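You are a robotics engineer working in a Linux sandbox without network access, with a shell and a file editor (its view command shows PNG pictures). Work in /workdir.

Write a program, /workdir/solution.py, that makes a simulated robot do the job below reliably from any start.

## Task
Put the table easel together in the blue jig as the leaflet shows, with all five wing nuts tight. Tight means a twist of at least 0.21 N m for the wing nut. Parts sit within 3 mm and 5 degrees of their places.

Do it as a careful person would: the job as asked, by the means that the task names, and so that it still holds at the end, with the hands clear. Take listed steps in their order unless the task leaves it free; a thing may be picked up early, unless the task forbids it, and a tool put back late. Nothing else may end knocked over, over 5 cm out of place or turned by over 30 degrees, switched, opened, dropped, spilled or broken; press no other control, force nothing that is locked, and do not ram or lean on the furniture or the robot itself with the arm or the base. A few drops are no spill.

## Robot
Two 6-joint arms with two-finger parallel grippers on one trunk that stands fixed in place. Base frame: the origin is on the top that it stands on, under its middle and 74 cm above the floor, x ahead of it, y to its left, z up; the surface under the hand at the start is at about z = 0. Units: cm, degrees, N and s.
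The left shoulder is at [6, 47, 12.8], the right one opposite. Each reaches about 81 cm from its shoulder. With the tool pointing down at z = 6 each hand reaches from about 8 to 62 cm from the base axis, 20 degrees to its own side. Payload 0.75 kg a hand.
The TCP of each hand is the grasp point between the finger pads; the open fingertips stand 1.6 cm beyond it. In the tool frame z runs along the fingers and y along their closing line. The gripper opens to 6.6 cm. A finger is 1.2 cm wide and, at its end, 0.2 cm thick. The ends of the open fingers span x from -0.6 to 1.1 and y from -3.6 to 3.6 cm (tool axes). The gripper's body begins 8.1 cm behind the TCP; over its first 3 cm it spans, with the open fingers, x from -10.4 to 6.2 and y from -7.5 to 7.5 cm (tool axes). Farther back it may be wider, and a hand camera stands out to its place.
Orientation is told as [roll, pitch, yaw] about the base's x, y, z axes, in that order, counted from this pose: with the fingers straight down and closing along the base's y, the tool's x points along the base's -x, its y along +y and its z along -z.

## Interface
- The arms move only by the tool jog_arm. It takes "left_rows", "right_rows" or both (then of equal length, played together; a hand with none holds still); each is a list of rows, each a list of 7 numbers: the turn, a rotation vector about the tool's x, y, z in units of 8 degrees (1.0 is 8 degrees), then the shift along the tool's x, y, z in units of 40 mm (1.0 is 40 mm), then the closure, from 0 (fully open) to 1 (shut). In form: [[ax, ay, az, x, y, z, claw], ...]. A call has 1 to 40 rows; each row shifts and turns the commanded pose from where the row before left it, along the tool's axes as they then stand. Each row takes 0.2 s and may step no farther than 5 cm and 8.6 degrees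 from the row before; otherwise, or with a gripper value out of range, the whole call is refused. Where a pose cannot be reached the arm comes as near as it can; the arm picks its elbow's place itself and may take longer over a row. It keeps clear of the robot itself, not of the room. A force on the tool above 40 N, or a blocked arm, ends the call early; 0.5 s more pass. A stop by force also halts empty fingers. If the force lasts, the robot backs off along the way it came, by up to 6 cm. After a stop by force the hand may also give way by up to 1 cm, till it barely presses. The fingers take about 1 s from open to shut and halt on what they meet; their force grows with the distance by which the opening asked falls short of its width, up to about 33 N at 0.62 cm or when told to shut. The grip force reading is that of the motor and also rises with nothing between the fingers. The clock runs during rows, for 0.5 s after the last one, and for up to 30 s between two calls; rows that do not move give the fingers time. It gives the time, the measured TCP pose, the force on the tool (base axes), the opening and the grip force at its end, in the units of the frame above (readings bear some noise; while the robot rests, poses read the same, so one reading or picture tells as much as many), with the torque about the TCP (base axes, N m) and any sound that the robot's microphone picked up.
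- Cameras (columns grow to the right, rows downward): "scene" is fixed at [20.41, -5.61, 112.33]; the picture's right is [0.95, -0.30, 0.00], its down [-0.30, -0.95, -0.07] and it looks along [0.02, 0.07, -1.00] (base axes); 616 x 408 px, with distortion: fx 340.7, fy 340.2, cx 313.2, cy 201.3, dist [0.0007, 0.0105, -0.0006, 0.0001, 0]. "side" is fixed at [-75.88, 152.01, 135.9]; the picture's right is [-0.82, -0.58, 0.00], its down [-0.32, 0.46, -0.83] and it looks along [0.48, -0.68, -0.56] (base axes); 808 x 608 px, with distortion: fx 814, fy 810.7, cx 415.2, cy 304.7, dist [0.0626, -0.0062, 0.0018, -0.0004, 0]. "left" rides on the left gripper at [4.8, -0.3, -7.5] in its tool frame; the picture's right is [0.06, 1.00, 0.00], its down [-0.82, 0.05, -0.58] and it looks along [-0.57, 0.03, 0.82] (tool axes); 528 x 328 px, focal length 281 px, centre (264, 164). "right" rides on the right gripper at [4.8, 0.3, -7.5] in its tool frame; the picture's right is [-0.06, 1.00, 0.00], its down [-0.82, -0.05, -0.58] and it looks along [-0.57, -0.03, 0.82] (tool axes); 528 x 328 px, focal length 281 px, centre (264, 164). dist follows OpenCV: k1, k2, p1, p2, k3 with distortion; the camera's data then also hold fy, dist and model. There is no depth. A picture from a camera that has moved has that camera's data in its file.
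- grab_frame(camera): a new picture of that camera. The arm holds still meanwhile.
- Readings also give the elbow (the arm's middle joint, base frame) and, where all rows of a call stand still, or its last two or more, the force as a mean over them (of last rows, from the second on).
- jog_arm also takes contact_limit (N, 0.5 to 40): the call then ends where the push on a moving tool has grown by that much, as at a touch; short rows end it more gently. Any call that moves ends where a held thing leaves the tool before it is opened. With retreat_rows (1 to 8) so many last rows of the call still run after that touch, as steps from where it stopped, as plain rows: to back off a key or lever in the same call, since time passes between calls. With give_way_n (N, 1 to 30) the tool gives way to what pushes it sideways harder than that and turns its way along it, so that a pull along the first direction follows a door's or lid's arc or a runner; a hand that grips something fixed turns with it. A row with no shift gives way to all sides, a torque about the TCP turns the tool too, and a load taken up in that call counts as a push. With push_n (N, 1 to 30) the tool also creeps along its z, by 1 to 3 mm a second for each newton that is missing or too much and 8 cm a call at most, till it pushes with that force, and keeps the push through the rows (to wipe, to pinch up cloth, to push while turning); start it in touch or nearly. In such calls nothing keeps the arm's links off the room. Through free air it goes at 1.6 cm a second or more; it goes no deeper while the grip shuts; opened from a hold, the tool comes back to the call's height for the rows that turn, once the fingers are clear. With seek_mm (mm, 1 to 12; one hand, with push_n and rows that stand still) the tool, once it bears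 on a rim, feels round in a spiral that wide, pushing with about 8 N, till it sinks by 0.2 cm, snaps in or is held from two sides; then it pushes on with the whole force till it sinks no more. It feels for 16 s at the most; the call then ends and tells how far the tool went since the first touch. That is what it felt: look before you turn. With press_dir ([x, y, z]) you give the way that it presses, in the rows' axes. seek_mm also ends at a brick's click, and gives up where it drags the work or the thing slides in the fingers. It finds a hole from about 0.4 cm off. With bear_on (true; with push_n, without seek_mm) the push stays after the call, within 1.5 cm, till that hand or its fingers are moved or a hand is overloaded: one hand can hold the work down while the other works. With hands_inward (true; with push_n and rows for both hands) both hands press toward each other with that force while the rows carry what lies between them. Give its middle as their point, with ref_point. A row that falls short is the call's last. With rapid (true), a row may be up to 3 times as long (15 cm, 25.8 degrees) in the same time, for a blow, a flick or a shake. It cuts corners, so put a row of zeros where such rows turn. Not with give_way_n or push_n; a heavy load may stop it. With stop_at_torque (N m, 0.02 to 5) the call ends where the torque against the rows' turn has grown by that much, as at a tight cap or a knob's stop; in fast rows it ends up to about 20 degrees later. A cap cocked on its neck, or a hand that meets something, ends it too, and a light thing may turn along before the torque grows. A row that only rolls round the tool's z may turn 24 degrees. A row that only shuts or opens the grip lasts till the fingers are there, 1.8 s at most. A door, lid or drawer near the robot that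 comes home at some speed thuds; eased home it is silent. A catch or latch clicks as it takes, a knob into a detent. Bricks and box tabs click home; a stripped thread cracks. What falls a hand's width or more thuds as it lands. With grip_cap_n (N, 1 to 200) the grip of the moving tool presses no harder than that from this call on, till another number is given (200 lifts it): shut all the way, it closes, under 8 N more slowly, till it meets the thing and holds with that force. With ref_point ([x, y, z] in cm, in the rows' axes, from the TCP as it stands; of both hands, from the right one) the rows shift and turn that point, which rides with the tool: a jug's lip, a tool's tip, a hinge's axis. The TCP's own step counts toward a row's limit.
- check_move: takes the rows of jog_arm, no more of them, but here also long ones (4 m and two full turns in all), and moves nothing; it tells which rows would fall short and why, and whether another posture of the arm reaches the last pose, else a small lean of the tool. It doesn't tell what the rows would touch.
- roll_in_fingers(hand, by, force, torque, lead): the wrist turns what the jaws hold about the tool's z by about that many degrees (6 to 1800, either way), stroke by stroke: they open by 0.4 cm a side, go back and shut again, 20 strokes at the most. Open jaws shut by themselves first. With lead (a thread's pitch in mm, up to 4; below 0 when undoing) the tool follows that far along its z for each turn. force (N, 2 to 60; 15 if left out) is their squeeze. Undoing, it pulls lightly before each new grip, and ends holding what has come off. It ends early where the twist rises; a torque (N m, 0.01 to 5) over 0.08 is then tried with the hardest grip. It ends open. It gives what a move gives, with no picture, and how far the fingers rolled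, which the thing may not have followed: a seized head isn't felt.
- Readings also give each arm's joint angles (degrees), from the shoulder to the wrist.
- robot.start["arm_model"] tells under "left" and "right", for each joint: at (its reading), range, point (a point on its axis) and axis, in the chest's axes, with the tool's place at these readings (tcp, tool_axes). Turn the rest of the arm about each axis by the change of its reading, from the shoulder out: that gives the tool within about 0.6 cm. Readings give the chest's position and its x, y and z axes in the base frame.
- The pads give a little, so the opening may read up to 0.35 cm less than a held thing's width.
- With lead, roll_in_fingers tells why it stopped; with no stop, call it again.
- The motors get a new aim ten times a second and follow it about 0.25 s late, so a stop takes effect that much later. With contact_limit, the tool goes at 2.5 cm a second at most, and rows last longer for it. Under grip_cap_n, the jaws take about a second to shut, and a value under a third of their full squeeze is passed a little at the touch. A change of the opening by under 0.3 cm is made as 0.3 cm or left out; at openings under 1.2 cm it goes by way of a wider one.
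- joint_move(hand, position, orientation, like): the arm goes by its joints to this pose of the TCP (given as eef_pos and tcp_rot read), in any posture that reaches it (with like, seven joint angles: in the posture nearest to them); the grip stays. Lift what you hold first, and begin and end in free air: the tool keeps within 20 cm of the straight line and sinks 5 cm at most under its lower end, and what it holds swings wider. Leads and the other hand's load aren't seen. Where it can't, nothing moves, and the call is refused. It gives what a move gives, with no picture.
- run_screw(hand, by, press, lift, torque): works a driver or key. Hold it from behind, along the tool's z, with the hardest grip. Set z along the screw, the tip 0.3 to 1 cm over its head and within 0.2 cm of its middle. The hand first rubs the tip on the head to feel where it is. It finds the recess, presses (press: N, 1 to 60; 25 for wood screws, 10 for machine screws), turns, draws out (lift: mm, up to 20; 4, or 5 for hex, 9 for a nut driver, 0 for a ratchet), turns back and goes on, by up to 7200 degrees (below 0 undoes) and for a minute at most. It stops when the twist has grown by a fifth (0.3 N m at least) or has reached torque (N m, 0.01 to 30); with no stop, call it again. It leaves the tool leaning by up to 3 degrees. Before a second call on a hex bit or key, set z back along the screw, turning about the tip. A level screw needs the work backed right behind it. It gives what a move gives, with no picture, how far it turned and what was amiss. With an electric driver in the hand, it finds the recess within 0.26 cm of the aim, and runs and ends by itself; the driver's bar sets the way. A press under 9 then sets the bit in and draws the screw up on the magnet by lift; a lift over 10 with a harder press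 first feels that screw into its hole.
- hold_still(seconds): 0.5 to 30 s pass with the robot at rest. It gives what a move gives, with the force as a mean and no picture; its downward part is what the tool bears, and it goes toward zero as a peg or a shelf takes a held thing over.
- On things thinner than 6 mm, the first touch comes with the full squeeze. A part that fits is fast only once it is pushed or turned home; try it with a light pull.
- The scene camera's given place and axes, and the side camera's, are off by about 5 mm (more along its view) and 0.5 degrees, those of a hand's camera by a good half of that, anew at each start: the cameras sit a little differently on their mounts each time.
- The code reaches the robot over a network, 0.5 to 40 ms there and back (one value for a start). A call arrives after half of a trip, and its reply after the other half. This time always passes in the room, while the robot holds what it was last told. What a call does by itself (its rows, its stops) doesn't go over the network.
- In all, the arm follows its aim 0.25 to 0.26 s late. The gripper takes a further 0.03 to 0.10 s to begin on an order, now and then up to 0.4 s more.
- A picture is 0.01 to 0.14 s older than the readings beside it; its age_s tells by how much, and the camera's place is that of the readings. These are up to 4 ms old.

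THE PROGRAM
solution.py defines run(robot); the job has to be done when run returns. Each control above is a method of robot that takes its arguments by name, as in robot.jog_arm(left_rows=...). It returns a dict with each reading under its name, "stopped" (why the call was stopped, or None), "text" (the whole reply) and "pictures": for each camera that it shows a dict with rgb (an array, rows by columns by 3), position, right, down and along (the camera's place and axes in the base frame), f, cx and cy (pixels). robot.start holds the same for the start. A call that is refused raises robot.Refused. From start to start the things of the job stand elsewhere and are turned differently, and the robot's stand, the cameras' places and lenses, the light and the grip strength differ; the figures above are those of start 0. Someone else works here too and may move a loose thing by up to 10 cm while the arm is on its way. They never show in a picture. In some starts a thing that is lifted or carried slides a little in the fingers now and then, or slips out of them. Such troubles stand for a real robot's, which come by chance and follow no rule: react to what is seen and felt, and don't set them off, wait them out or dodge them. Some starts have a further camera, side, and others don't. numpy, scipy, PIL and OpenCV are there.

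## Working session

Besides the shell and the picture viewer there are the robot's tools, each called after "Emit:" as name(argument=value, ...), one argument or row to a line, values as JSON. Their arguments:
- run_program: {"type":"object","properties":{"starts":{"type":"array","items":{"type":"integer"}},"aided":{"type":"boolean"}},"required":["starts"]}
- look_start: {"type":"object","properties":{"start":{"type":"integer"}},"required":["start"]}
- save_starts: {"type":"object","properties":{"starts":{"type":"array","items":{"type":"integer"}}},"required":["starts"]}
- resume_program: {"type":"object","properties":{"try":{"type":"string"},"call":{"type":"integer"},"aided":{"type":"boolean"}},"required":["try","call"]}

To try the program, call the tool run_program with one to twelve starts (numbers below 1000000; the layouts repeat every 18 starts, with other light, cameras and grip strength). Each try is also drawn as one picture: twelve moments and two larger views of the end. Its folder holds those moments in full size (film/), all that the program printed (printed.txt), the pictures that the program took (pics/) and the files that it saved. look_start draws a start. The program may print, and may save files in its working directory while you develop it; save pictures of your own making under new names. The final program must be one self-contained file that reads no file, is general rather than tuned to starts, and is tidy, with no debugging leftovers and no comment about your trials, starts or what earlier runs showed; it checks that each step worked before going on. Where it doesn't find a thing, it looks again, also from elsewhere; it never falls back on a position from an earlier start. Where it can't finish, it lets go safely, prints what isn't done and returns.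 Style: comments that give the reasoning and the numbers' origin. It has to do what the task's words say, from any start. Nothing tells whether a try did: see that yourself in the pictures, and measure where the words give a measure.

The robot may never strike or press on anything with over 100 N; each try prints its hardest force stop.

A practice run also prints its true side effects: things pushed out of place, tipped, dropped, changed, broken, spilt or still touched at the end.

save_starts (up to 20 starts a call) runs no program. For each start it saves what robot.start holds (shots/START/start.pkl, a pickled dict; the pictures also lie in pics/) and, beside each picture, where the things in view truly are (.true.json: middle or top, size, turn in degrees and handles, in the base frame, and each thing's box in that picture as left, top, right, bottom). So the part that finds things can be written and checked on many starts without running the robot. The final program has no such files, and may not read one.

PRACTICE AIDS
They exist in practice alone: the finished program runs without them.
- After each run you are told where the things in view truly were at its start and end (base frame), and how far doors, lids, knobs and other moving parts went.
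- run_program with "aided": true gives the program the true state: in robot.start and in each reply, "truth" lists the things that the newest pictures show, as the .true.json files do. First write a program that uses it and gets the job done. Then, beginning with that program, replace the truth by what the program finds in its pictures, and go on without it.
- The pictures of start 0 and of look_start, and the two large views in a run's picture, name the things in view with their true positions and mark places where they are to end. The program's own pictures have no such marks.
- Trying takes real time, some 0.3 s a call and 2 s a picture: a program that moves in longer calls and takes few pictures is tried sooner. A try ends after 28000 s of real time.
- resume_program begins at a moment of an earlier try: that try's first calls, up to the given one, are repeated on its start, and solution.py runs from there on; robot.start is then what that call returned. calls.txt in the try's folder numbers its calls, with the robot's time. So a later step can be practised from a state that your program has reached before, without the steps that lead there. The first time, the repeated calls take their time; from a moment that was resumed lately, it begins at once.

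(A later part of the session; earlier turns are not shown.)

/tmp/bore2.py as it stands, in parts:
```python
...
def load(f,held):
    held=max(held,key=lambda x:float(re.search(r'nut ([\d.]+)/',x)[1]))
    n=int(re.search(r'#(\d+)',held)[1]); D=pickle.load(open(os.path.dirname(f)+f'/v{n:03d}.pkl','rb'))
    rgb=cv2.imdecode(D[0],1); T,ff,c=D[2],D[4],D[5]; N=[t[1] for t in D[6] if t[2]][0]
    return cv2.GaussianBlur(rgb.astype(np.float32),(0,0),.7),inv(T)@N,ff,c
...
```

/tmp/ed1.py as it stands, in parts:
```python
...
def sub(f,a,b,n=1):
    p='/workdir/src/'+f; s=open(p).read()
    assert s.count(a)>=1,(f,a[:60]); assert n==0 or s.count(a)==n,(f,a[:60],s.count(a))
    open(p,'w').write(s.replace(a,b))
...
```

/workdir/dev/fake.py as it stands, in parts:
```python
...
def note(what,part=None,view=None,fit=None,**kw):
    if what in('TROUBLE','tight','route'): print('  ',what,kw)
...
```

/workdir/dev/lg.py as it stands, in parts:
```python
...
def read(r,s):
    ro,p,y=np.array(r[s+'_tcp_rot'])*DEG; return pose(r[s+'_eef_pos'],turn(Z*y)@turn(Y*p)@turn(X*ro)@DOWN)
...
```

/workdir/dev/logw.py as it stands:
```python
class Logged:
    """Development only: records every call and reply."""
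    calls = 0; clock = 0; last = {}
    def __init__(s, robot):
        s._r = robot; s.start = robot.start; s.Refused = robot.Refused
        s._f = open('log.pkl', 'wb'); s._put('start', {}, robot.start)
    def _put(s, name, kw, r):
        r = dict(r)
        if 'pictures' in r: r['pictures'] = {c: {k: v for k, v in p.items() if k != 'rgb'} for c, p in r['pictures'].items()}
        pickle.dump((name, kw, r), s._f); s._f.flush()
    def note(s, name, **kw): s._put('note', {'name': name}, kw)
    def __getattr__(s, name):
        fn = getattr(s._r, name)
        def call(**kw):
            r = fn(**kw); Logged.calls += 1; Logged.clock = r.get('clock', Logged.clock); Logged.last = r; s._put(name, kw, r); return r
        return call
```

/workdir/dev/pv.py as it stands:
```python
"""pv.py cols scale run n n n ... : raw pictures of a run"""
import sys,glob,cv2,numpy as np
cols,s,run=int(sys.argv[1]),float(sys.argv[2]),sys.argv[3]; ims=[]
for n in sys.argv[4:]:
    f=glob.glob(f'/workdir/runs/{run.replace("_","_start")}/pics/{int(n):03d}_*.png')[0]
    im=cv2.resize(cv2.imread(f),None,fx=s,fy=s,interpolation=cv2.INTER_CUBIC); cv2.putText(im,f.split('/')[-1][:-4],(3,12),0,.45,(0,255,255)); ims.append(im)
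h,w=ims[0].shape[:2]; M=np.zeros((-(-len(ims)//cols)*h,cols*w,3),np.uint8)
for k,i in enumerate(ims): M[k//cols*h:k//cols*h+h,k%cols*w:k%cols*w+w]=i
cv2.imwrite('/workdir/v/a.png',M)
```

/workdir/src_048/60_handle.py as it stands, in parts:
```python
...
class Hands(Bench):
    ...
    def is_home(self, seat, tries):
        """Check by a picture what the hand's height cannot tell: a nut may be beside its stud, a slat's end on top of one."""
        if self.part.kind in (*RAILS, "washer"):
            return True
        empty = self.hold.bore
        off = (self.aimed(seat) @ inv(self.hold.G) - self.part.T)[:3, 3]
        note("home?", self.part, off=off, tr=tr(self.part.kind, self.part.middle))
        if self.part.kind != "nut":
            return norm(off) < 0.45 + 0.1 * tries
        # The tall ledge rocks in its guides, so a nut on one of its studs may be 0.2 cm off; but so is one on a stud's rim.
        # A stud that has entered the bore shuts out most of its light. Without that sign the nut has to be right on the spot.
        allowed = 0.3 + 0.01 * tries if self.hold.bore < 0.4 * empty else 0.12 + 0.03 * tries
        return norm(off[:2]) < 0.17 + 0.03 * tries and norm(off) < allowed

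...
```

View /workdir/v/a.png

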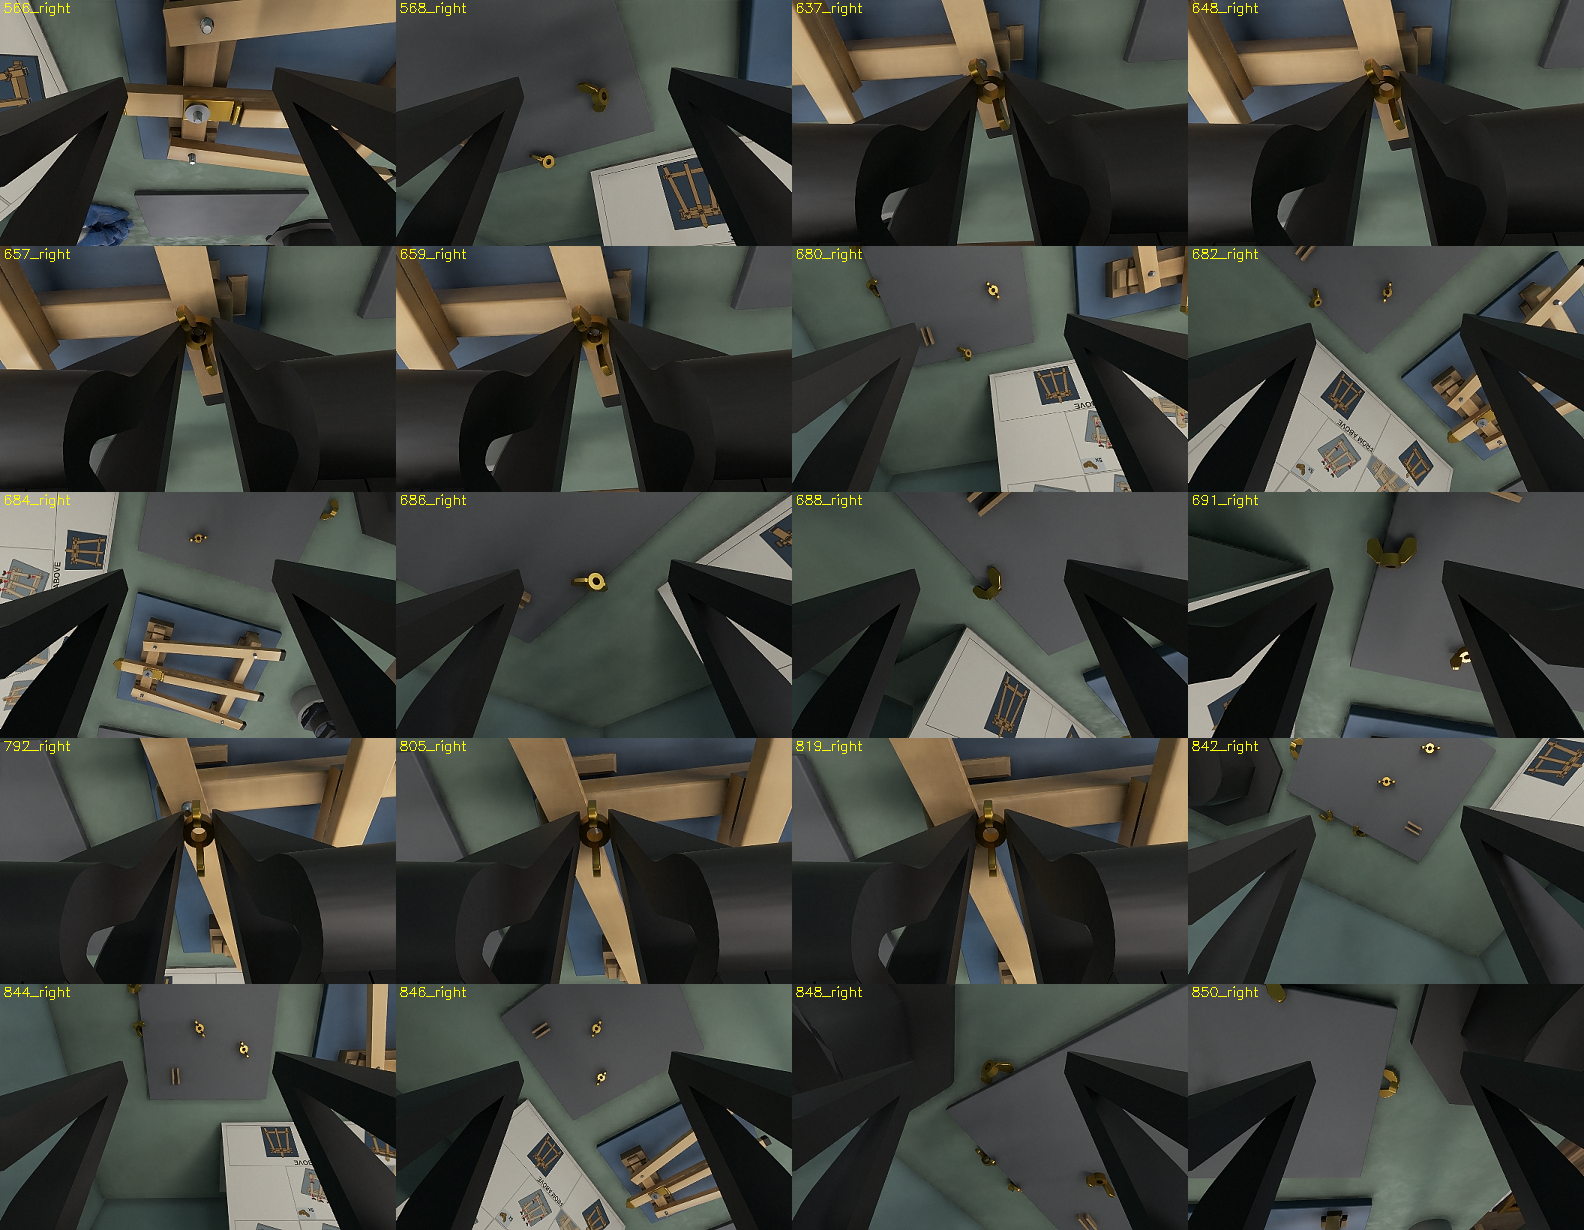

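```bash
cd /workdir; python dev/pv.py 2 1.5 048_306 648 657 659 684; for n in 613 615 637 648 657 659; do python -c "
import json;d=json.load(open('runs/048_start306/pics/${n}_right.json'));print($n,{k:d[k] for k in ('position','along')})"; done; sed -n 596,630p runs/048_start306/calls.txt | tr '\n' ';'; grep -n "def withdraw" -A16 src/40_arm.py; grep -n "def sink" -A48 src/40_arm.py
```

```text
613 {'position': [35.75, -38.05, 16.21], 'along': [0.0924, 0.6657, -0.7405]}
615 {'position': [33.33, -28.14, 15.51], 'along': [0.5334, 0.0369, -0.8451]}
637 {'position': [26.74, -11.9, 18.38], 'along': [-0.5869, -0.0143, -0.8095]}
648 {'position': [26.65, -11.55, 16.86], 'along': [-0.5904, -0.0061, -0.8071]}
657 {'position': [26.66, -11.44, 15.96], 'along': [-0.592, -0.0099, -0.8058]}
659 {'position': [26.81, -11.6, 17.28], 'along': [-0.602, -0.0369, -0.7977]}
596 727.8 s jog_arm;597 728.7 s jog_arm;598 728.7 s grab_frame;599 729.7 s jog_arm;600 730.6 s jog_arm;601 731.5 s jog_arm;602 732.4 s jog_arm;603 733.3 s jog_arm;604 734.2 s jog_arm;605 735.1 s jog_arm;606 736.1 s jog_arm;607 736.1 s grab_frame;608 737.8 s jog_arm;609 737.8 s grab_frame;610 738.6 s jog_arm;611 739.9 s jog_arm;612 746.6 s jog_arm;613 747.5 s jog_arm;614 748.5 s jog_arm;615 749.4 s jog_arm;616 750.3 s jog_arm;617 751.2 s jog_arm;618 752.1 s jog_arm;619 753.0 s jog_arm;620 754.0 s jog_arm;621 754.9 s jog_arm;622 755.8 s jog_arm;623 756.7 s jog_arm;624 758.4 s jog_arm;625 760.2 s jog_arm;626 761.9 s jog_arm;627 763.6 s jog_arm;628 767.4 s jog_arm;629 767.4 s grab_frame;630 770.1 s jog_arm;240:    def withdraw(self, distance):
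241-        heights = np.linspace(0, distance, int(distance / 0.7) + 2)[1:]
242-        self.follow([self.nudged(Z * height) for height in heights])
243-
244-    def correction(self, T):
245-        """The sideways and turning step toward T, less what is too small for the sticking joints to follow."""
246-        miss = self.miss(T)
247-        out = unit((T[:3, 3] - SHOULDER[self.side]) * (1, 1, 0))
248-        along = out * (miss[:3] @ out)
249-        parts = (along, 0.02), (miss[:3] * (1, 1, 0) - along, 0.025), (miss[3:5], 0.5 * DEG), (miss[5:], 0.08 * DEG)
250-        along, across, tip, swing = (part * max(0, 1 - slack / (norm(part) + 1e-9)) for part, slack in parts)
251-        step = np.r_[along + across, tip, swing]
252-        return step / max(1, norm(step[:3]) / 1.5, norm(step[3:]) / DEG / 5)
253-
254-    def sink(self, T, meet=0.0, within=0.1, press=4):
255-        """Come down onto T, steering until the height meet above it. Gives how far above T the tool ends.
256-
254:    def sink(self, T, meet=0.0, within=0.1, press=4):
255-        """Come down onto T, steering until the height meet above it. Gives how far above T the tool ends.
256-
257-        The soft joints rest millimetres off their aim, but keep that lead while
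258-        they go on one way; so the steps shrink toward the meeting and never go
259-        back. A touch is told by the upward force passing that of friction by press."""
260-        # The arm gives 8 N a cm at 50 cm from its shoulder but 50 N at 20 cm, so there it feels in shorter steps.
261-        feel = np.clip(0.005 * norm(T[:2, 3] - SHOULDER[self.side][:2]), 0.09, 0.25)
262-        friction, waits, behind = 4.0, 0, 0.0
263-        for _ in range(70):
264-            miss = self.miss(T)
265-            height = -miss[2]
266-            if height < 0.05 or behind > 7 * feel or self.force[2] > friction + press * (1 if behind > 0.8 * feel else 3):
267-                break
268-            step = self.correction(T) * (0.8 if height > meet + 1 else 0.55 if height > meet - 0.1 else 0)
269-            down = max(min(0.14, feel), 0.27 * (height - meet - 0.3)) if height > meet - 0.3 else min(feel, height + 0.05)
270-            if 0 < height - meet < 0.5 and norm(miss[:2]) > within and waits < 4:
271-                down, waits = 0.03, waits + 1
272-            self.follow([self.nudged(step - np.r_[0, 0, down, 0, 0, 0])])
273-            gone = height + self.miss(T)[2]
274-            behind = max(0, behind + 0.8 * down - gone)
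275-            if gone > 0.6 * down and height > meet + 0.4:
276-                friction = max(friction, self.force[2])
277-        self.pressed = behind / 0.8
278-        return -self.miss(T)[2]
279-
280-    def grip(self, opening, lift=0.0):
281-        """Work the fingers, after raising the aim by lift. A stop by force halts them, so they get a second order."""
282-        if self.play(self.rows([self.nudged(Z * lift)] if lift else []) + self.gripping(opening)):
283-            self.play(self.gripping(opening))
284-
285-    # -------------------------------------------------------------- seeing
286-
287-    def see(self):
288-        view = View(self.robot.grab_frame(camera=self.side)["pictures"][self.side], self.opening)
289-        view.cast = self.cast
290-        self.settle_view(view)
291-        return view
292-
293-    def settle_view(self, view):
294-        view.place(self.as_true(view.read @ inv(self.given_mount)), self.mount)
295-
296-    def calibrate_mount(self, views):
297-        """Find the camera's true place on the hand from the fingers' outline, which all pictures share."""
298-        fingers = Thing("fingers", np.eye(4), blade_outline())
299-        for view in views:
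300-            view.T, view.open = self.given_mount, np.ones_like(view.open)
301-        Fit([(view, fingers) for view in views], [], (0.2, 0.2, 0.2, 0.1, 0.1, 0.1), (24, 20, 14, 10, 6, 4, 3, 2))
302-        self.mount = inv(fingers.T) @ self.given_mount
```

View /workdir/v/a.png

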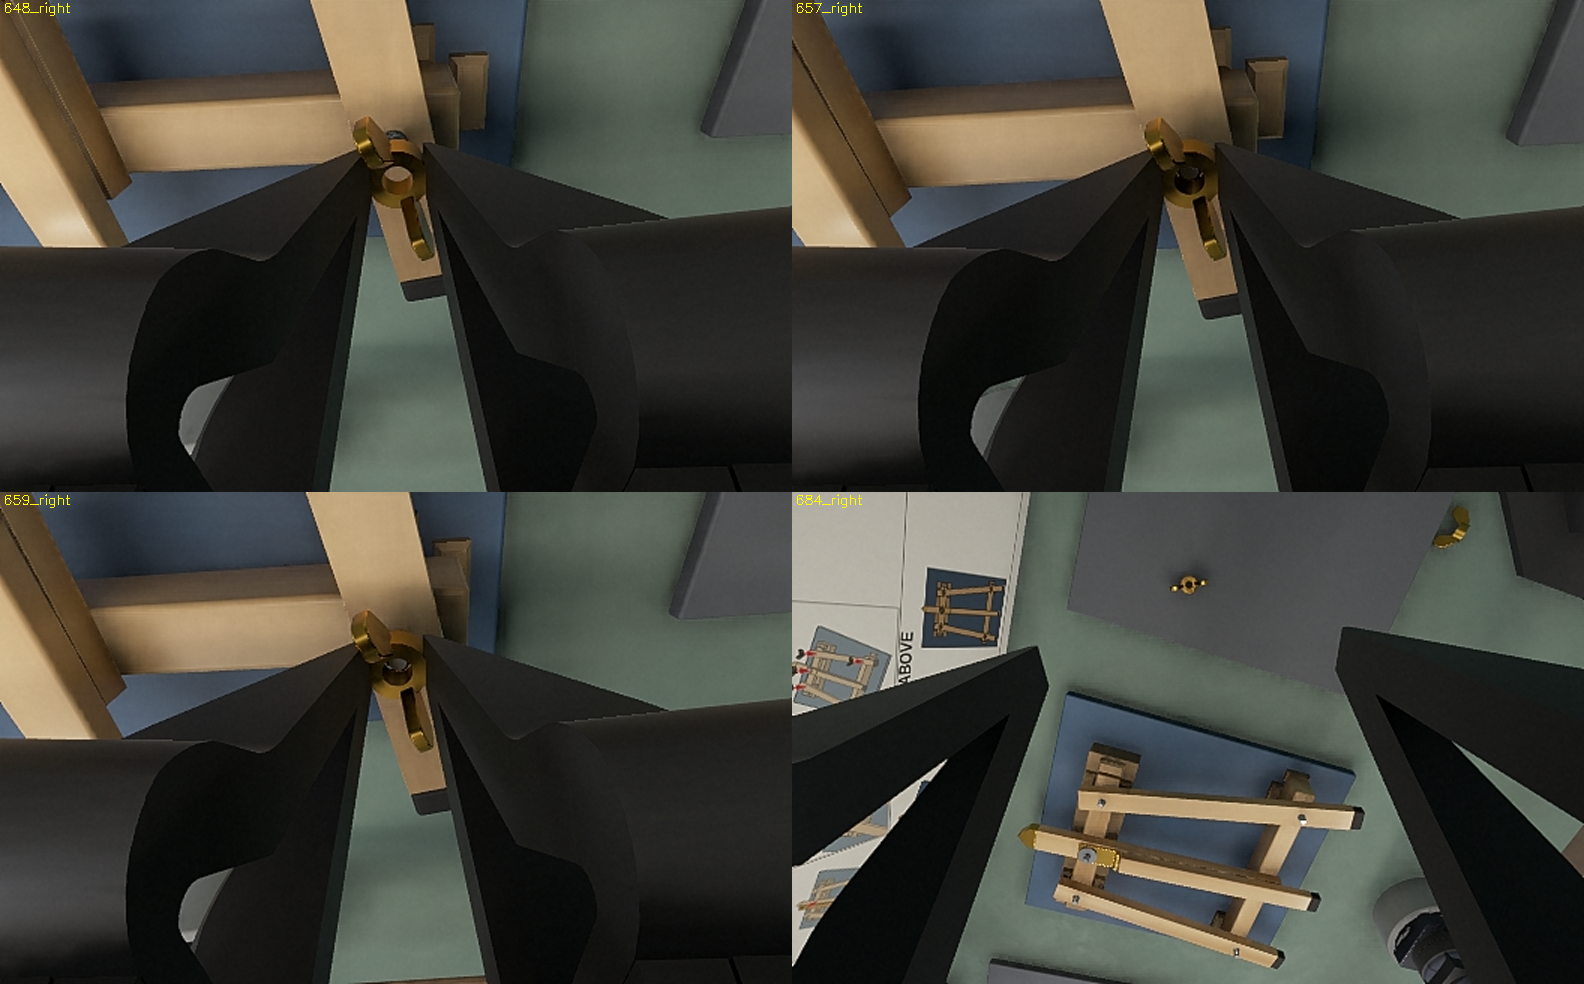

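```bash
cd /workdir; cat dev/build.py; ls dev; echo ----; cat dev/e9.py | head -50; echo ----; cat dev/debug.py 2>/dev/null | head -90
```

```text
import sys,glob,re
parts=sorted(glob.glob('/workdir/src/*.py'))
src=''.join(open(f).read() for f in parts)
open('/workdir/dev/core.py','w').write(src)
if len(sys.argv)>1 and sys.argv[1]!='core':
    if sys.argv[1]!='final':
        src+='\n'+open('/workdir/dev/logw.py').read().replace('class Logged','import pickle\nclass Logged')
        for x in sys.argv[1:]: src+='\n'+open(f'/workdir/dev/{x}.py').read()
    else:
        src=''.join(l for l in src.splitlines(True) if not re.match(r'\s*(if .*: )?(note|dump)\(',l))
        assert not re.search(r'\b(note|dump|tr|why_route)\(|traceback',src)
    open('/workdir/solution.py','w').write(src)
    compile(src,'solution.py','exec')
G.pkl
G2.pkl
ab.py
aim193.pkl
arm0.py
base0.py
build.py
cal.pkl
cal.py
cams4.pkl
cams5.pkl
collect.py
core.py
crop.py
d.py
dry.py
e1.py
e2.py
e3.py
e4.py
e5.py
e6.py
e7.py
e8.py
e9.py
fake.py
fin.py
fing.pkl
fit.py
geo.py
geofit.py
id.py
id2.py
id3.py
jh.py
kin.py
lg.py
lg2.py
lg3.py
lg4.py
lg5.py
lg6.py
lg7.py
lint.py
logw.py
mont.py
off.py
par.py
ph.py
plot.py
pv.py
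rl.py
sc.py
src_v1
stops.py
sv.py
t1.py
t10.py
t11.py
t12.py
t13.py
t14.py
t15.py
t2.py
t20.py
t21.py
t22.py
t23.py
t24.py
t25.py
t26.py
t27.py
t3.py
t30.py
t31.py
t32.py
t3b.py
t4.py
t40.py
t41.py
t42.py
t43.py
t44.py
t45.py
t46.py
t47.py
t48.py
t49.py
t5.py
t50.py
t51.py
t52.py
t53.py
t54.py
t6.py
t60.py
t61.py
t62.py
t63.py
t64.py
t65.py
t66.py
t67.py
t68.py
t69.py
t7.py
t70.py
t8.py
t9.py
truth7.pkl
vw.py
----
def main(b,robot):
    class Rb: start=pickle.load(open('/workdir/shots/0/start.pkl','rb'))
    for a in b.arms: a.given_mount=a.mount=Arm(Rb,a.side,b.room).mount
    b.calibrate(b.right)
    for kind,x,z in (('ledge',LEDGE_X,PLATE),('head rail',HEAD_X,RISER)):
        b.built.append(Thing(kind,b.jig.T@level(x,0,z,90*DEG)))
    seat=b.slat_seat('leg',-1); leg=Thing('leg',seat); b.loose.append(leg)
    b.survey(b.right,'rail board',())
    b.loose.append(Thing('head rail',level(47.8,-4.5,0,85*DEG)))
    bd=b.boards[0]; s=np.sign(bd.T[1,1]); b.arms=[b.right]
    b.part=leg; h=b.takes(leg,b.with_arms(shifting_holds(leg,4)))[0]; b.pick(leg,h)
    q=app(bd.T,(0,s*13.9,0)); b.lay(level(q[0],q[1],0,heading(bd.T[:3,0]*np.sign(bd.T[0,0])))@pose(-leg.shape.middle*(1,1,0)))
    y=bd.T[:3,1]*s
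    b.push(*b.best_push(leg,[(0,np.r_[(leg.middle+2.0*y)[:2],.2],-2.3*y)]))
    b.forget(leg); b.part=leg; b.taken_at=None; b.recover(); note('STAGED',tr=tr('leg',leg.middle,6))
    for k in range(2):
        try: b.fetch('leg',[seat]); note('FETCHED',tr=tr('leg',b.part.middle,9)); break
        except Trouble as e: note('TROUBLE',why=str(e)); b.troubles.append('x'); b.recover()
    b.stand_clear()
CAP=720
----
```

```bash
cd /workdir; cat dev/d.py; echo; echo -----; cat dev/logw.py; echo ----; cat dev/e7.py; echo ---; cat dev/e8.py
```

```text
import os,time,traceback
np.set_printoptions(precision=2,suppress=True,linewidth=220)
_notes=open('notes.txt','w'); _B=[None]; _n=[0]
NAME={'picture ledge':'ledge','head rail':'head rail','easel leg':'leg','easel mast':'mast','hinged prop':'prop','thick washer':'washer','wing nut':'nut','rail board':'rail board','leg board':'leg board','easel jig':'jig'}
def _fmt(k,v):
    if isinstance(v,np.ndarray) and v.shape==(6,): v=np.r_[v[:3],v[3:]/DEG]
    if isinstance(v,np.ndarray): return k+'='+','.join(f'{x:.2f}' for x in v.ravel())
    return f'{k}={v:.2f}' if isinstance(v,float) else f'{k}={v}'
def dump(view,part=None):
    _n[0]+=1; W=_B[0].world(part)+([part] if part else [])
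    pickle.dump((cv2.imencode('.png',view.rgb)[1],view.opening,view.T,view.tool,view.f,view.centre,[(t.kind,t.T,t is part) for t in W],view.cast),open(f'v{_n[0]:03d}.pkl','wb')); return f'#{_n[0]}'
def note(what,part=None,view=None,fit=None,**kw):
    s=f'[{Logged.calls}|{Logged.clock:.0f}s] {what} '+(part.kind+' ' if part else '')
    if fit is not None: s+=f'{fit.score:.2f}/{fit.count} '
    if view is not None: s+=dump(view,part)+' '
    _notes.write(s+' '.join(_fmt(k,v) for k,v in kw.items())+'\n'); _notes.flush()
def true_things(truth,jigT):
    j=[t for t in truth if t['name']=='easel jig'][0]; C=jigT@inv(level(*j['centre'][:2],0,(j['yaw']+90)*DEG)); out=[]
    for t in truth:
        k=NAME.get(t['name'])
        if not k or k=='jig': continue
        yaw=(t['yaw']+(0 if k in('ledge','head rail','nut','washer') else 90))*DEG; R=turn(Z*yaw)
        if k=='nut' or t['tilt']>60: R=R@turn(X*t['tilt']*DEG)
        m=SHAPES[k].middle.copy()
        if k=='prop': m=np.array([-1.02,0,.4])
        if k=='rail board': m[2]=.95
        out.append(Thing(k,C@pose(np.array(t['centre'])-R@m,R)))
    return out
def layout_truth(n):
    import json,glob
    T={}
    for f in glob.glob(f'/workdir/shots/{n}/pics/000_*.true.json'):
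        for t in json.load(open(f))['things']: T[t['name'],tuple(t['centre'])]=t
    if n==7:
        for t in pickle.load(open('/workdir/dev/truth7.pkl','rb')): T[t['name'],tuple(t['centre'])]=t
    if not any(k[0]=='easel jig' for k in T): T[0]=dict(name='easel jig',yaw=-90,tilt=0,centre=(35.5,-6.6,2) if n in(2,3,7,16) else (35.5,-1.6,2) if n in(4,13,15,17) else (25.5,-6.6,2) if n in(9,10,14) else (30.5,-1.6,2))
    return list(T.values())
def seed(b,robot):
    th=true_things(layout_truth(int(os.getcwd().split('start')[-1].split('_')[0])%18),b.jig.T)
    b.boards=[t for t in th if 'board' in t.kind]; b.loose=[t for t in th if 'board' not in t.kind]
def checkpoint(b,name):
    st={k:v for k,v in b.__dict__.items() if k not in('arms','left','right','busy','room','part','hold')}
    st['_arms']={a.side:{k:v for k,v in a.__dict__.items() if k not in('robot','room')} for a in b.arms}; st['_busy']=[a.side for a in b.busy]; st['_room']=b.room.jig
    def enc(v):
        if isinstance(v,Thing): return ('Thing',id(v),v.kind,v.T)
        if isinstance(v,list): return [enc(x) for x in v]
        if isinstance(v,dict): return {k:enc(x) for k,x in v.items()}
        return v
    st['_n']=_n[0]
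    pickle.dump(enc(st),open(f'ck_{name}.pkl','wb')); note('CHECKPOINT '+name)
def restore(b,path):
    seen={}
    def dec(v):
        if isinstance(v,tuple) and len(v)==4 and isinstance(v[0],str) and v[0]=='Thing': return seen.setdefault(v[1],Thing(v[2],v[3]))
        if isinstance(v,list): return [dec(x) for x in v]
        if isinstance(v,dict): return {k:dec(x) for k,x in v.items()}
        return v
    st=dec(pickle.load(open(path,'rb')))
    for a in b.arms: a.__dict__.update(st['_arms'][a.side])
    b.busy={a for a in b.arms if a.side in st['_busy']}; b.room.jig=st['_room']
    b.__dict__.update({k:v for k,v in st.items() if k[0]!='_'})
def run(robot):
    import traceback
    if not {'left','right'}<=set(robot.start.get('pictures',{})): robot.start['pictures']=pickle.load(open('/workdir/shots/0/start.pkl','rb'))['pictures']
    robot=Logged(robot); b=_B[0]=Job(robot); t0=time.time()
    try: main(b,robot)
    except BaseException: _notes.write(traceback.format_exc(limit=-3))
    note('end',real=time.time()-t0)
def tr(name,near,r=3):
    for t in Logged.last.get('truth') or []:
        if name in(t['name'],NAME.get(t['name'])) and norm(np.array(t['centre'][:2])-near[:2])<r: return f"{t['centre']}y{t.get('yaw')}t{t.get('tilt')}{t.get('value','')}".replace(' ','')
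def nominal(b):
    for t in b.built:
        if t.kind in('ledge','head rail'):
            x,z=(LEDGE_X,PLATE) if t.kind=='ledge' else (HEAD_X,RISER); t.T=level(x,0,z,90*DEG)
    J=level(*b.jig.T[:2,3],0,heading(b.jig.T[:3,0])); old=b.jig.T; b.jig.T=J
    for t in b.built:
        if t.kind in('ledge','head rail'): t.T=J@t.T
    for t in b.built:
        if t.kind in('leg','mast','prop'): t.T=b.slat_seat(int(np.sign(round(app(inv(J),t.T[:3,3])[1]/4))),SLAT*(t.kind=='prop'))
def truth_now(b,kind):
    n=int(os.getcwd().split('start')[-1].split('_')[0])%18
    j=[t for t in layout_truth(n) if t['name']=='easel jig']
    return [t for t in true_things(j+[t for t in Logged.last.get('truth') or [] if t['name']!='easel jig'],b.jig.T) if t.kind==kind]
def why_route(a,route,points):
    aims=np.array(a.course(route,3)); q=joints_of(a.side,aims); sw=app(a.as_true(aims),points); o=~a.room.open_at(sw)
    return f"q{np.flatnonzero(((q<LOWEST)|(q>HIGHEST)).any(0))} wall{sw[o][:1].round()} head{a.room.relief.headroom(sw,1).min():.1f}"

-----
class Logged:
    """Development only: records every call and reply."""
    calls = 0; clock = 0; last = {}
    def __init__(s, robot):
        s._r = robot; s.start = robot.start; s.Refused = robot.Refused
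        s._f = open('log.pkl', 'wb'); s._put('start', {}, robot.start)
    def _put(s, name, kw, r):
        r = dict(r)
        if 'pictures' in r: r['pictures'] = {c: {k: v for k, v in p.items() if k != 'rgb'} for c, p in r['pictures'].items()}
        pickle.dump((name, kw, r), s._f); s._f.flush()
    def note(s, name, **kw): s._put('note', {'name': name}, kw)
    def __getattr__(s, name):
        fn = getattr(s._r, name)
        def call(**kw):
            r = fn(**kw); Logged.calls += 1; Logged.clock = r.get('clock', Logged.clock); Logged.last = r; s._put(name, kw, r); return r
        return call
----
CAP=3300
class Enough(BaseException): pass
_play=Arm.play
def _capped(s,*a,**k):
    if Logged.clock>CAP: raise Enough()
    return _play(s,*a,**k)
Arm.play=_capped
def main(b,robot):
    b.work(); b.stand_clear(); print('left',[s[0] for s in b.pending()])
---
def main(b,robot):
    S=b.steps()
    class Rb: start=pickle.load(open('/workdir/shots/0/start.pkl','rb'))
    for a in b.arms: a.given_mount=a.mount=Arm(Rb,a.side,b.room).mount
    b.calibrate(b.right)
    for kind,x,z in (('ledge',LEDGE_X,PLATE),('head rail',HEAD_X,RISER)):
        b.built.append(Thing(kind,b.jig.T@level(x,0,z,90*DEG))); b.done['the '+kind]=b.built[-1]
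    seat=b.slat_seat('leg',-1); b.built.append(Thing('leg',seat)); b.done['the right leg']=b.built[-1]
    S[1][1](*S[1][2:]); S[2][1](*S[2][2:]); S[3][1](*S[3][2:])
    for s in S[:4]: b.done[s[0]]=None
    b.loose=[t for t in b.loose if not (t.kind=='lump' and abs(t.middle[1]-b.jig.middle[1])<14)]
    b.measure(b.use(b.right),'leg',inv(b.jig.T)@seat)
    b.steps=lambda:S[:9]
    b.work(); b.stand_clear(); print('left',[s[0] for s in b.pending()])
```

```bash
cd /workdir; python dev/pv.py 4 0.75 048_306 570 572 611 613 615 637; sed -n 100,181p src/30_sight.py
```

```text
        outward = np.where(hole[:, None], np.cross(edges[:, 3:6], Z), edges[:, 6:9] + edges[:, 9:12])
        at = view.pixel(points)
        along = view.pixel(app(thing.T, edges[:, :3] + 0.01 * edges[:, 3:6])) - at
        across = unit(along[:, ::-1] * (1, -1))
        out = view.pixel(app(thing.T, edges[:, :3] + 0.01 * outward)) - at
        across *= np.where((out * across).sum(1) < 0, -1, 1)[:, None]
        keep = (nearest > norm(points - eye) - 0.12) & (norm(along) > 0.02)
        step = np.where((rim[chosen] | hole)[:, None], TONES[behind] - TONES[own], 0)
        self.points, self.across = edges[keep, :3], across[keep]
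        self.step, self.plain = unit(step[keep]), norm(step[keep]) < 1e-3
        # Metal may glint or look dull, so it may be brighter or darker than its ground.
        self.mirror = ((own == STEEL) & (behind != WOOD))[keep]
        self.mark = abs(edges[keep, 3]) < 0.95      # ends, holes and studs tell long parts apart

    def measure(self, radius):
        """Search across each edge. Gives the misses in pixels, their weights, and their change per cm of shift."""
        view, across = self.view, self.across
        points = app(self.thing.T, self.points)
        offsets = np.arange(-radius - 1.5, radius + 1.51, 0.5)
        line = view.pixel(points)[:, None] + across[:, None] * offsets[:, None]
        profile = sum(view.look_up(view.smooth, line + k * across[:, None, ::-1] * (1, -1)) for k in (-1, 0, 1)) / 3
        rise, slope = (values[:, 2:] - values[:, :-2] for values in (profile, tones(profile)))
        # Between two faces of one material either may be the brighter.
        strength = np.where(self.plain[:, None], abs(slope[..., 0]), (slope * self.step[:, None]).sum(2))
        strength[self.mirror] = norm(slope[self.mirror])
        before, middle, after, offsets = strength[:, :-2], strength[:, 1:-1], strength[:, 2:], offsets[2:-2]
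        peaks = np.where((middle > before) & (middle >= after), middle * np.exp(-(offsets / radius) ** 2), 0)
        each, best = np.arange(len(points)), peaks.argmax(1)
        # Grain alone gives steps of about 0.008; clear edges give 0.04 and more.
        weight = ramp(middle[each, best], 0.008, 0.038) * (peaks[each, best] > 0) * np.where(self.plain, 0.5 * (radius <= 4), 1)
        # Logarithms draw a blurred edge toward its dark side, so its place is taken from the plain values.
        steep = (rise * rise[each, best + 1][:, None]).sum(2)
        best = np.where(abs(offsets - offsets[best, None]) < 1.1, steep[:, 1:-1], -np.inf).argmax(1)
        a, b, c = (steep[each, best + k] for k in range(3))
        miss = offsets[best] + np.clip((c - a) / np.maximum(2 * b - a - c, 1e-9), -1, 1) / 4
        own = app(inv(view.T), points)
        gradient = np.c_[across, -(across * own[:, :2]).sum(1) / own[:, 2]] / own[:, 2:] * view.f
        return miss, weight, gradient @ view.T[:3, :3].T, points


class Fit:
    """Moves things as one rigid group until their edges lie on those in the pictures.

    pairs lists (view, thing); doubt gives the prior's deviations, three in cm
    and three in degrees, about the first thing's middle and along the given
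    axes; radii are the search widths in pixels, round by round. Afterwards
    score is the share of the outline that was found in place, marks the same for
    its telling parts, count the number of its points, and information the
    inverse covariance of the group's pose."""

    def __init__(self, pairs, world, doubt, radii=(6, 4, 3, 2, 2), axes=np.eye(3)):
        things = list({id(thing): thing for _, thing in pairs}.values())
        frame = np.kron(np.eye(2), axes)
        prior = frame @ np.diag(1 / (np.array(doubt) * [1, 1, 1, DEG, DEG, DEG]) ** 2) @ frame.T
        gone, first = np.zeros(6), 0
        self.score, self.marks, self.count, self.information = 0.0, 0.0, 0, prior
        for k, radius in enumerate(radii):
            if k % 2 == 0:
                self.outlines = [Outline(view, thing, world) for view, thing in pairs]
                self.outlines = [outline for outline in self.outlines if len(outline.points)]
            if not self.outlines:
                return
            miss, weight, gradient, points = map(np.concatenate, zip(*(o.measure(radius) for o in self.outlines)))
            clear = ~np.concatenate([o.plain for o in self.outlines])
            first = first or clear.sum()
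            pivot = things[0].middle
            J = np.hstack([gradient, np.cross(points - pivot, gradient)])
            step = np.zeros(6)
            for _ in range(5):
                # Neighbouring points share their errors, so each counts for a third.
                robust = weight / (1 + ((miss - J @ step) * 4 / radius) ** 2) / 3
                self.information = prior + (J.T * robust) @ J
                step = np.linalg.solve(self.information, (J.T * robust) @ miss - prior @ gone)
            gone += step
            for thing in things:
                thing.T = moved(thing.T, step, pivot)
        marks = clear & np.concatenate([o.mark for o in self.outlines])
        found = (weight > 0.25) & (abs(miss - J @ step) < 1)
        # A thing must not gain by sinking into another and hiding what does not fit.
        self.count = max(1, clear.sum(), 0.75 * first)
        self.score, self.marks = found[clear].sum() / self.count, found[marks].sum() / max(1, marks.sum())
```

```bash
cd /workdir; cat > /tmp/ed11.py <<'EOF'
exec(open('/tmp/ed1.py').read())
sub('60_handle.py','''note("home?", self.part, off=off, ''','''note("home?", self.part, off=off, bore=self.hold.bore / empty, empty=empty, ''')
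EOF
python /tmp/ed11.py; sed 's/CAP=3300/CAP=790/' dev/e7.py > dev/e10.py; python dev/build.py d e10
```

```text
(no output)
```

Emit:
run_program(
  starts=[306],
  aided=true,
)

```text
start 306: the program ran to its end; ended at 792 s after 637 calls; force stops 0; side effects: none; picture: runs/049_start306/film.png
truly, at the start (base frame, cm): picture ledge middle [27.0, -21.9, 3.7], turned -154.0 degrees; head rail middle [33.0, -31.3, 3.0], turned 0.0 degrees; easel leg middle [32.0, 42.7, 1.7], turned -88.0 degrees; easel leg middle [32.3, 37.1, 1.7], turned -88.0 degrees; easel mast middle [32.6, 31.5, 1.7], turned -88.0 degrees; hinged prop middle [44.9, 27.3, 1.5], turned -68.0 degrees; thick washer middle [42.0, -40.1, 2.1], turned -90.0 degrees; wing nut middle [17.5, -38.3, 0.5], turned -100.0 degrees; wing nut middle [26.6, -46.2, 0.9], turned -134.0 degrees; wing nut middle [40.6, -26.4, 1.6], turned 7.0 degrees; wing nut middle [32.8, -46.0, 1.0], turned 153.0 degrees; wing nut middle [46.3, -34.8, 1.6], turned 20.0 degrees; easel jig middle [30.5, -1.6, 2.4], turned -90.0 degrees; rail board middle [33.0, -34.1, 1.0], turned -90.0 degrees; prop leg middle [33.6, 22.8, 1.6], turned to 0.0 degrees (shut 0.0, open 30.0); easel leaflet middle [61.5, -10.7, 13.3], turned -91.0 degrees
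truly, at the end (base frame, cm): picture ledge middle [21.6, -1.3, 4.3], turned -90.0 degrees; head rail middle [39.6, -1.5, 5.7], turned 90.0 degrees; easel leg middle [29.0, 6.5, 5.6], turned -101.0 degrees; easel leg middle [28.8, -9.3, 5.6], turned -80.0 degrees; easel mast middle [33.5, -1.5, 5.6], turned -91.0 degrees; hinged prop middle [38.6, -1.6, 6.5], turned -91.0 degrees; thick washer middle [39.5, -1.5, 6.6], turned -76.0 degrees; wing nut middle [17.5, -38.3, 0.5], turned -100.0 degrees; wing nut middle [26.6, -46.2, 0.9], turned -134.0 degrees; wing nut middle [21.5, -10.5, 7.3], turned 113.0 degrees; wing nut middle [32.9, -46.0, 0.9], turned 152.0 degrees; prop leg middle [26.4, -1.3, 6.6], turned to 0.0 degrees (shut 0.0, open 30.0); easel jig middle [30.5, -1.4, 2.4], turned -90.0 degrees; leg board middle [32.4, 34.3, 0.6], turned -88.0 degrees; rail board middle [33.0, -34.1, 1.0], turned -90.0 degrees; blue team shirt middle [60.4, 37.0, 3.1], its own corners (two of the hem, then the upper outer ends) [[63.6, 38.2, 0.9], [61.0, 38.8, 0.1], [54.6, 45.7, 0.1], [63.1, 27.1, 0.2]], the middle of its top edge [56.0, 35.4, 0.2], 21% lying open
truly, parts that move: prop leg turns from 0 (shut) to 30 (open) degrees: 0 at the start, 0 to 0 on the way, 0 at the end
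```

```bash
cd /workdir; cp final_048.py solution.py; grep -n "DONE step=the washer" -A40 runs/049_start306/notes.txt | cut -c1-190
```

```text
94:[520|624s] DONE step=the washer
95-[524|633s] nut? nut #65 rating=2.61 score=0.78 rest=0.05 p=41.31,-26.46,1.60 tilt=115.01 roll=0.03 tr=[40.6,-26.4,1.6]y7.0t115
96-[524|633s] shift nut arm=right cost=2.42 at=0.00,1.37,1.47 lean=30.00 then=53.01 rest=32.00 to=38.00,-28.00,2.18 w=3.20 open=5.00
97-[526|642s] hover nut 0.72/69 #67 area=3.94 moved=0.08,0.03,0.00
98-[544|659s] gripped nut short=0.13 opening=3.10 miss=-0.01,0.07,-0.13,-0.38,0.29,0.61 pressed=0.38 F=5.10
99-[559|678s] laid nut short=0.13 pressed=0.41 opening=3.10 F=9.50
100-[565|692s] nut? nut #68 rating=2.49 score=0.88 rest=0.04 p=37.90,-27.32,1.95 tilt=0.06 roll=0.02 tr=[37.2,-27.2,2.0]y3.0t0
101-[565|692s] plan nut arm=right cost=0.00 at=0.10,0.00,1.67 lean=0.06 then=0.00 rest=0.00 to=22.26,-10.94,7.58 w=1.36 open=3.16
102-[567|699s] hover nut 0.72/60 #70 area=1.98 moved=0.05,-0.01,-0.00
103-[585|716s] gripped nut short=0.03 opening=1.25 miss=-0.11,0.15,-0.02,-0.03,0.37,0.01 pressed=0.26 F=10.60
104-[588|721s] held nut 0.55/47 #71 marks=0.63 G=-0.07,0.00,-0.04,-0.12,-1.60,-0.01
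105-[601|732s] held nut 0.47/47 #72 marks=0.54 G=-0.00,0.01,-0.02,-0.09,-0.58,-0.57
106-[613|743s] lowered nut short=-0.09 miss=-0.09,-0.00,0.09,0.30,0.30,-0.01 force=-0.80,-3.20,9.40 pressed=0.37
107-[614|743s] held nut 0.58/48 #73 marks=0.61 G=0.01,-0.01,-0.03,-0.07,-1.11,-0.39
108-[614|743s] home? nut off=-0.05,0.05,0.04 bore=0.15896672010421753 empty=52.30590057373047 tr=[21.6,-10.7,7.6]y-1.0t0
109-[619|752s] settle k=1 off=0.08,0.36,-0.01 lead=0.04,0.33,-0.01
110-[620|754s] settle k=2 off=-0.04,0.11,-0.00 lead=0.02,0.38,-0.01
111-[620|754s] stroke k=0 off=-0.04,0.10,-0.33 lead=0.02,0.38,-0.01 seen=22.35,-10.78,7.73 start=-77.34 tr=[21.5,-10.7,7.6]y-40.0t0
112-[624|761s] stroke k=1 off=0.06,0.05,-0.12 lead=0.05,0.39,-0.01 seen=22.42,-10.76,7.76 start=-45.00 tr=[21.5,-10.7,7.5]y111.0t0
113-[627|769s] stroke k=2 off=-0.03,0.09,-0.16 lead=0.04,0.43,-0.01 seen=22.42,-10.76,7.76 start=-45.00 tr=[21.5,-10.7,7.5]y-67.0t0
114-[631|776s] stroke k=3 off=0.01,0.03,-0.20 lead=0.04,0.44,-0.01 seen=22.40,-10.74,7.76 start=-45.00 tr=[21.5,-10.7,7.4]y113.0t0
115-[634|783s] stroke k=4 off=0.07,-0.02,-0.22 lead=0.07,0.44,-0.01 seen=22.40,-10.74,7.76 start=-45.00 tr=[21.5,-10.6,7.4]y-68.0t0
116-[637|792s] stroke k=5 off=0.02,0.00,-0.17 lead=0.08,0.44,-0.01 seen=22.40,-10.74,7.76 start=-45.00 tr=[21.5,-10.5,7.3]y113.0t0
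117-Traceback (most recent call last):
118-  File "solution.py", line 2233, in nut
119-    self.screw(arm, seat, undo)
120-    ~~~~~~~~~~^^^^^^^^^^^^^^^^^
121-  File "solution.py", line 2182, in screw
122-    arm.play(arm.aiming(moved(T, lead)) + arm.gripping(FORK))
123-    ~~~~~~~~^^^^^^^^^^^^^^^^^^^^^^^^^^^^^^^^^^^^^^^^^^^^^^^^^
124-  File "solution.py", line 2446, in _capped
125-    if Logged.clock>CAP: raise Enough()
126-                         ^^^^^^^^^^^^^^
127-<run_path>.Enough
128-[637|792s] end real=896.28
```

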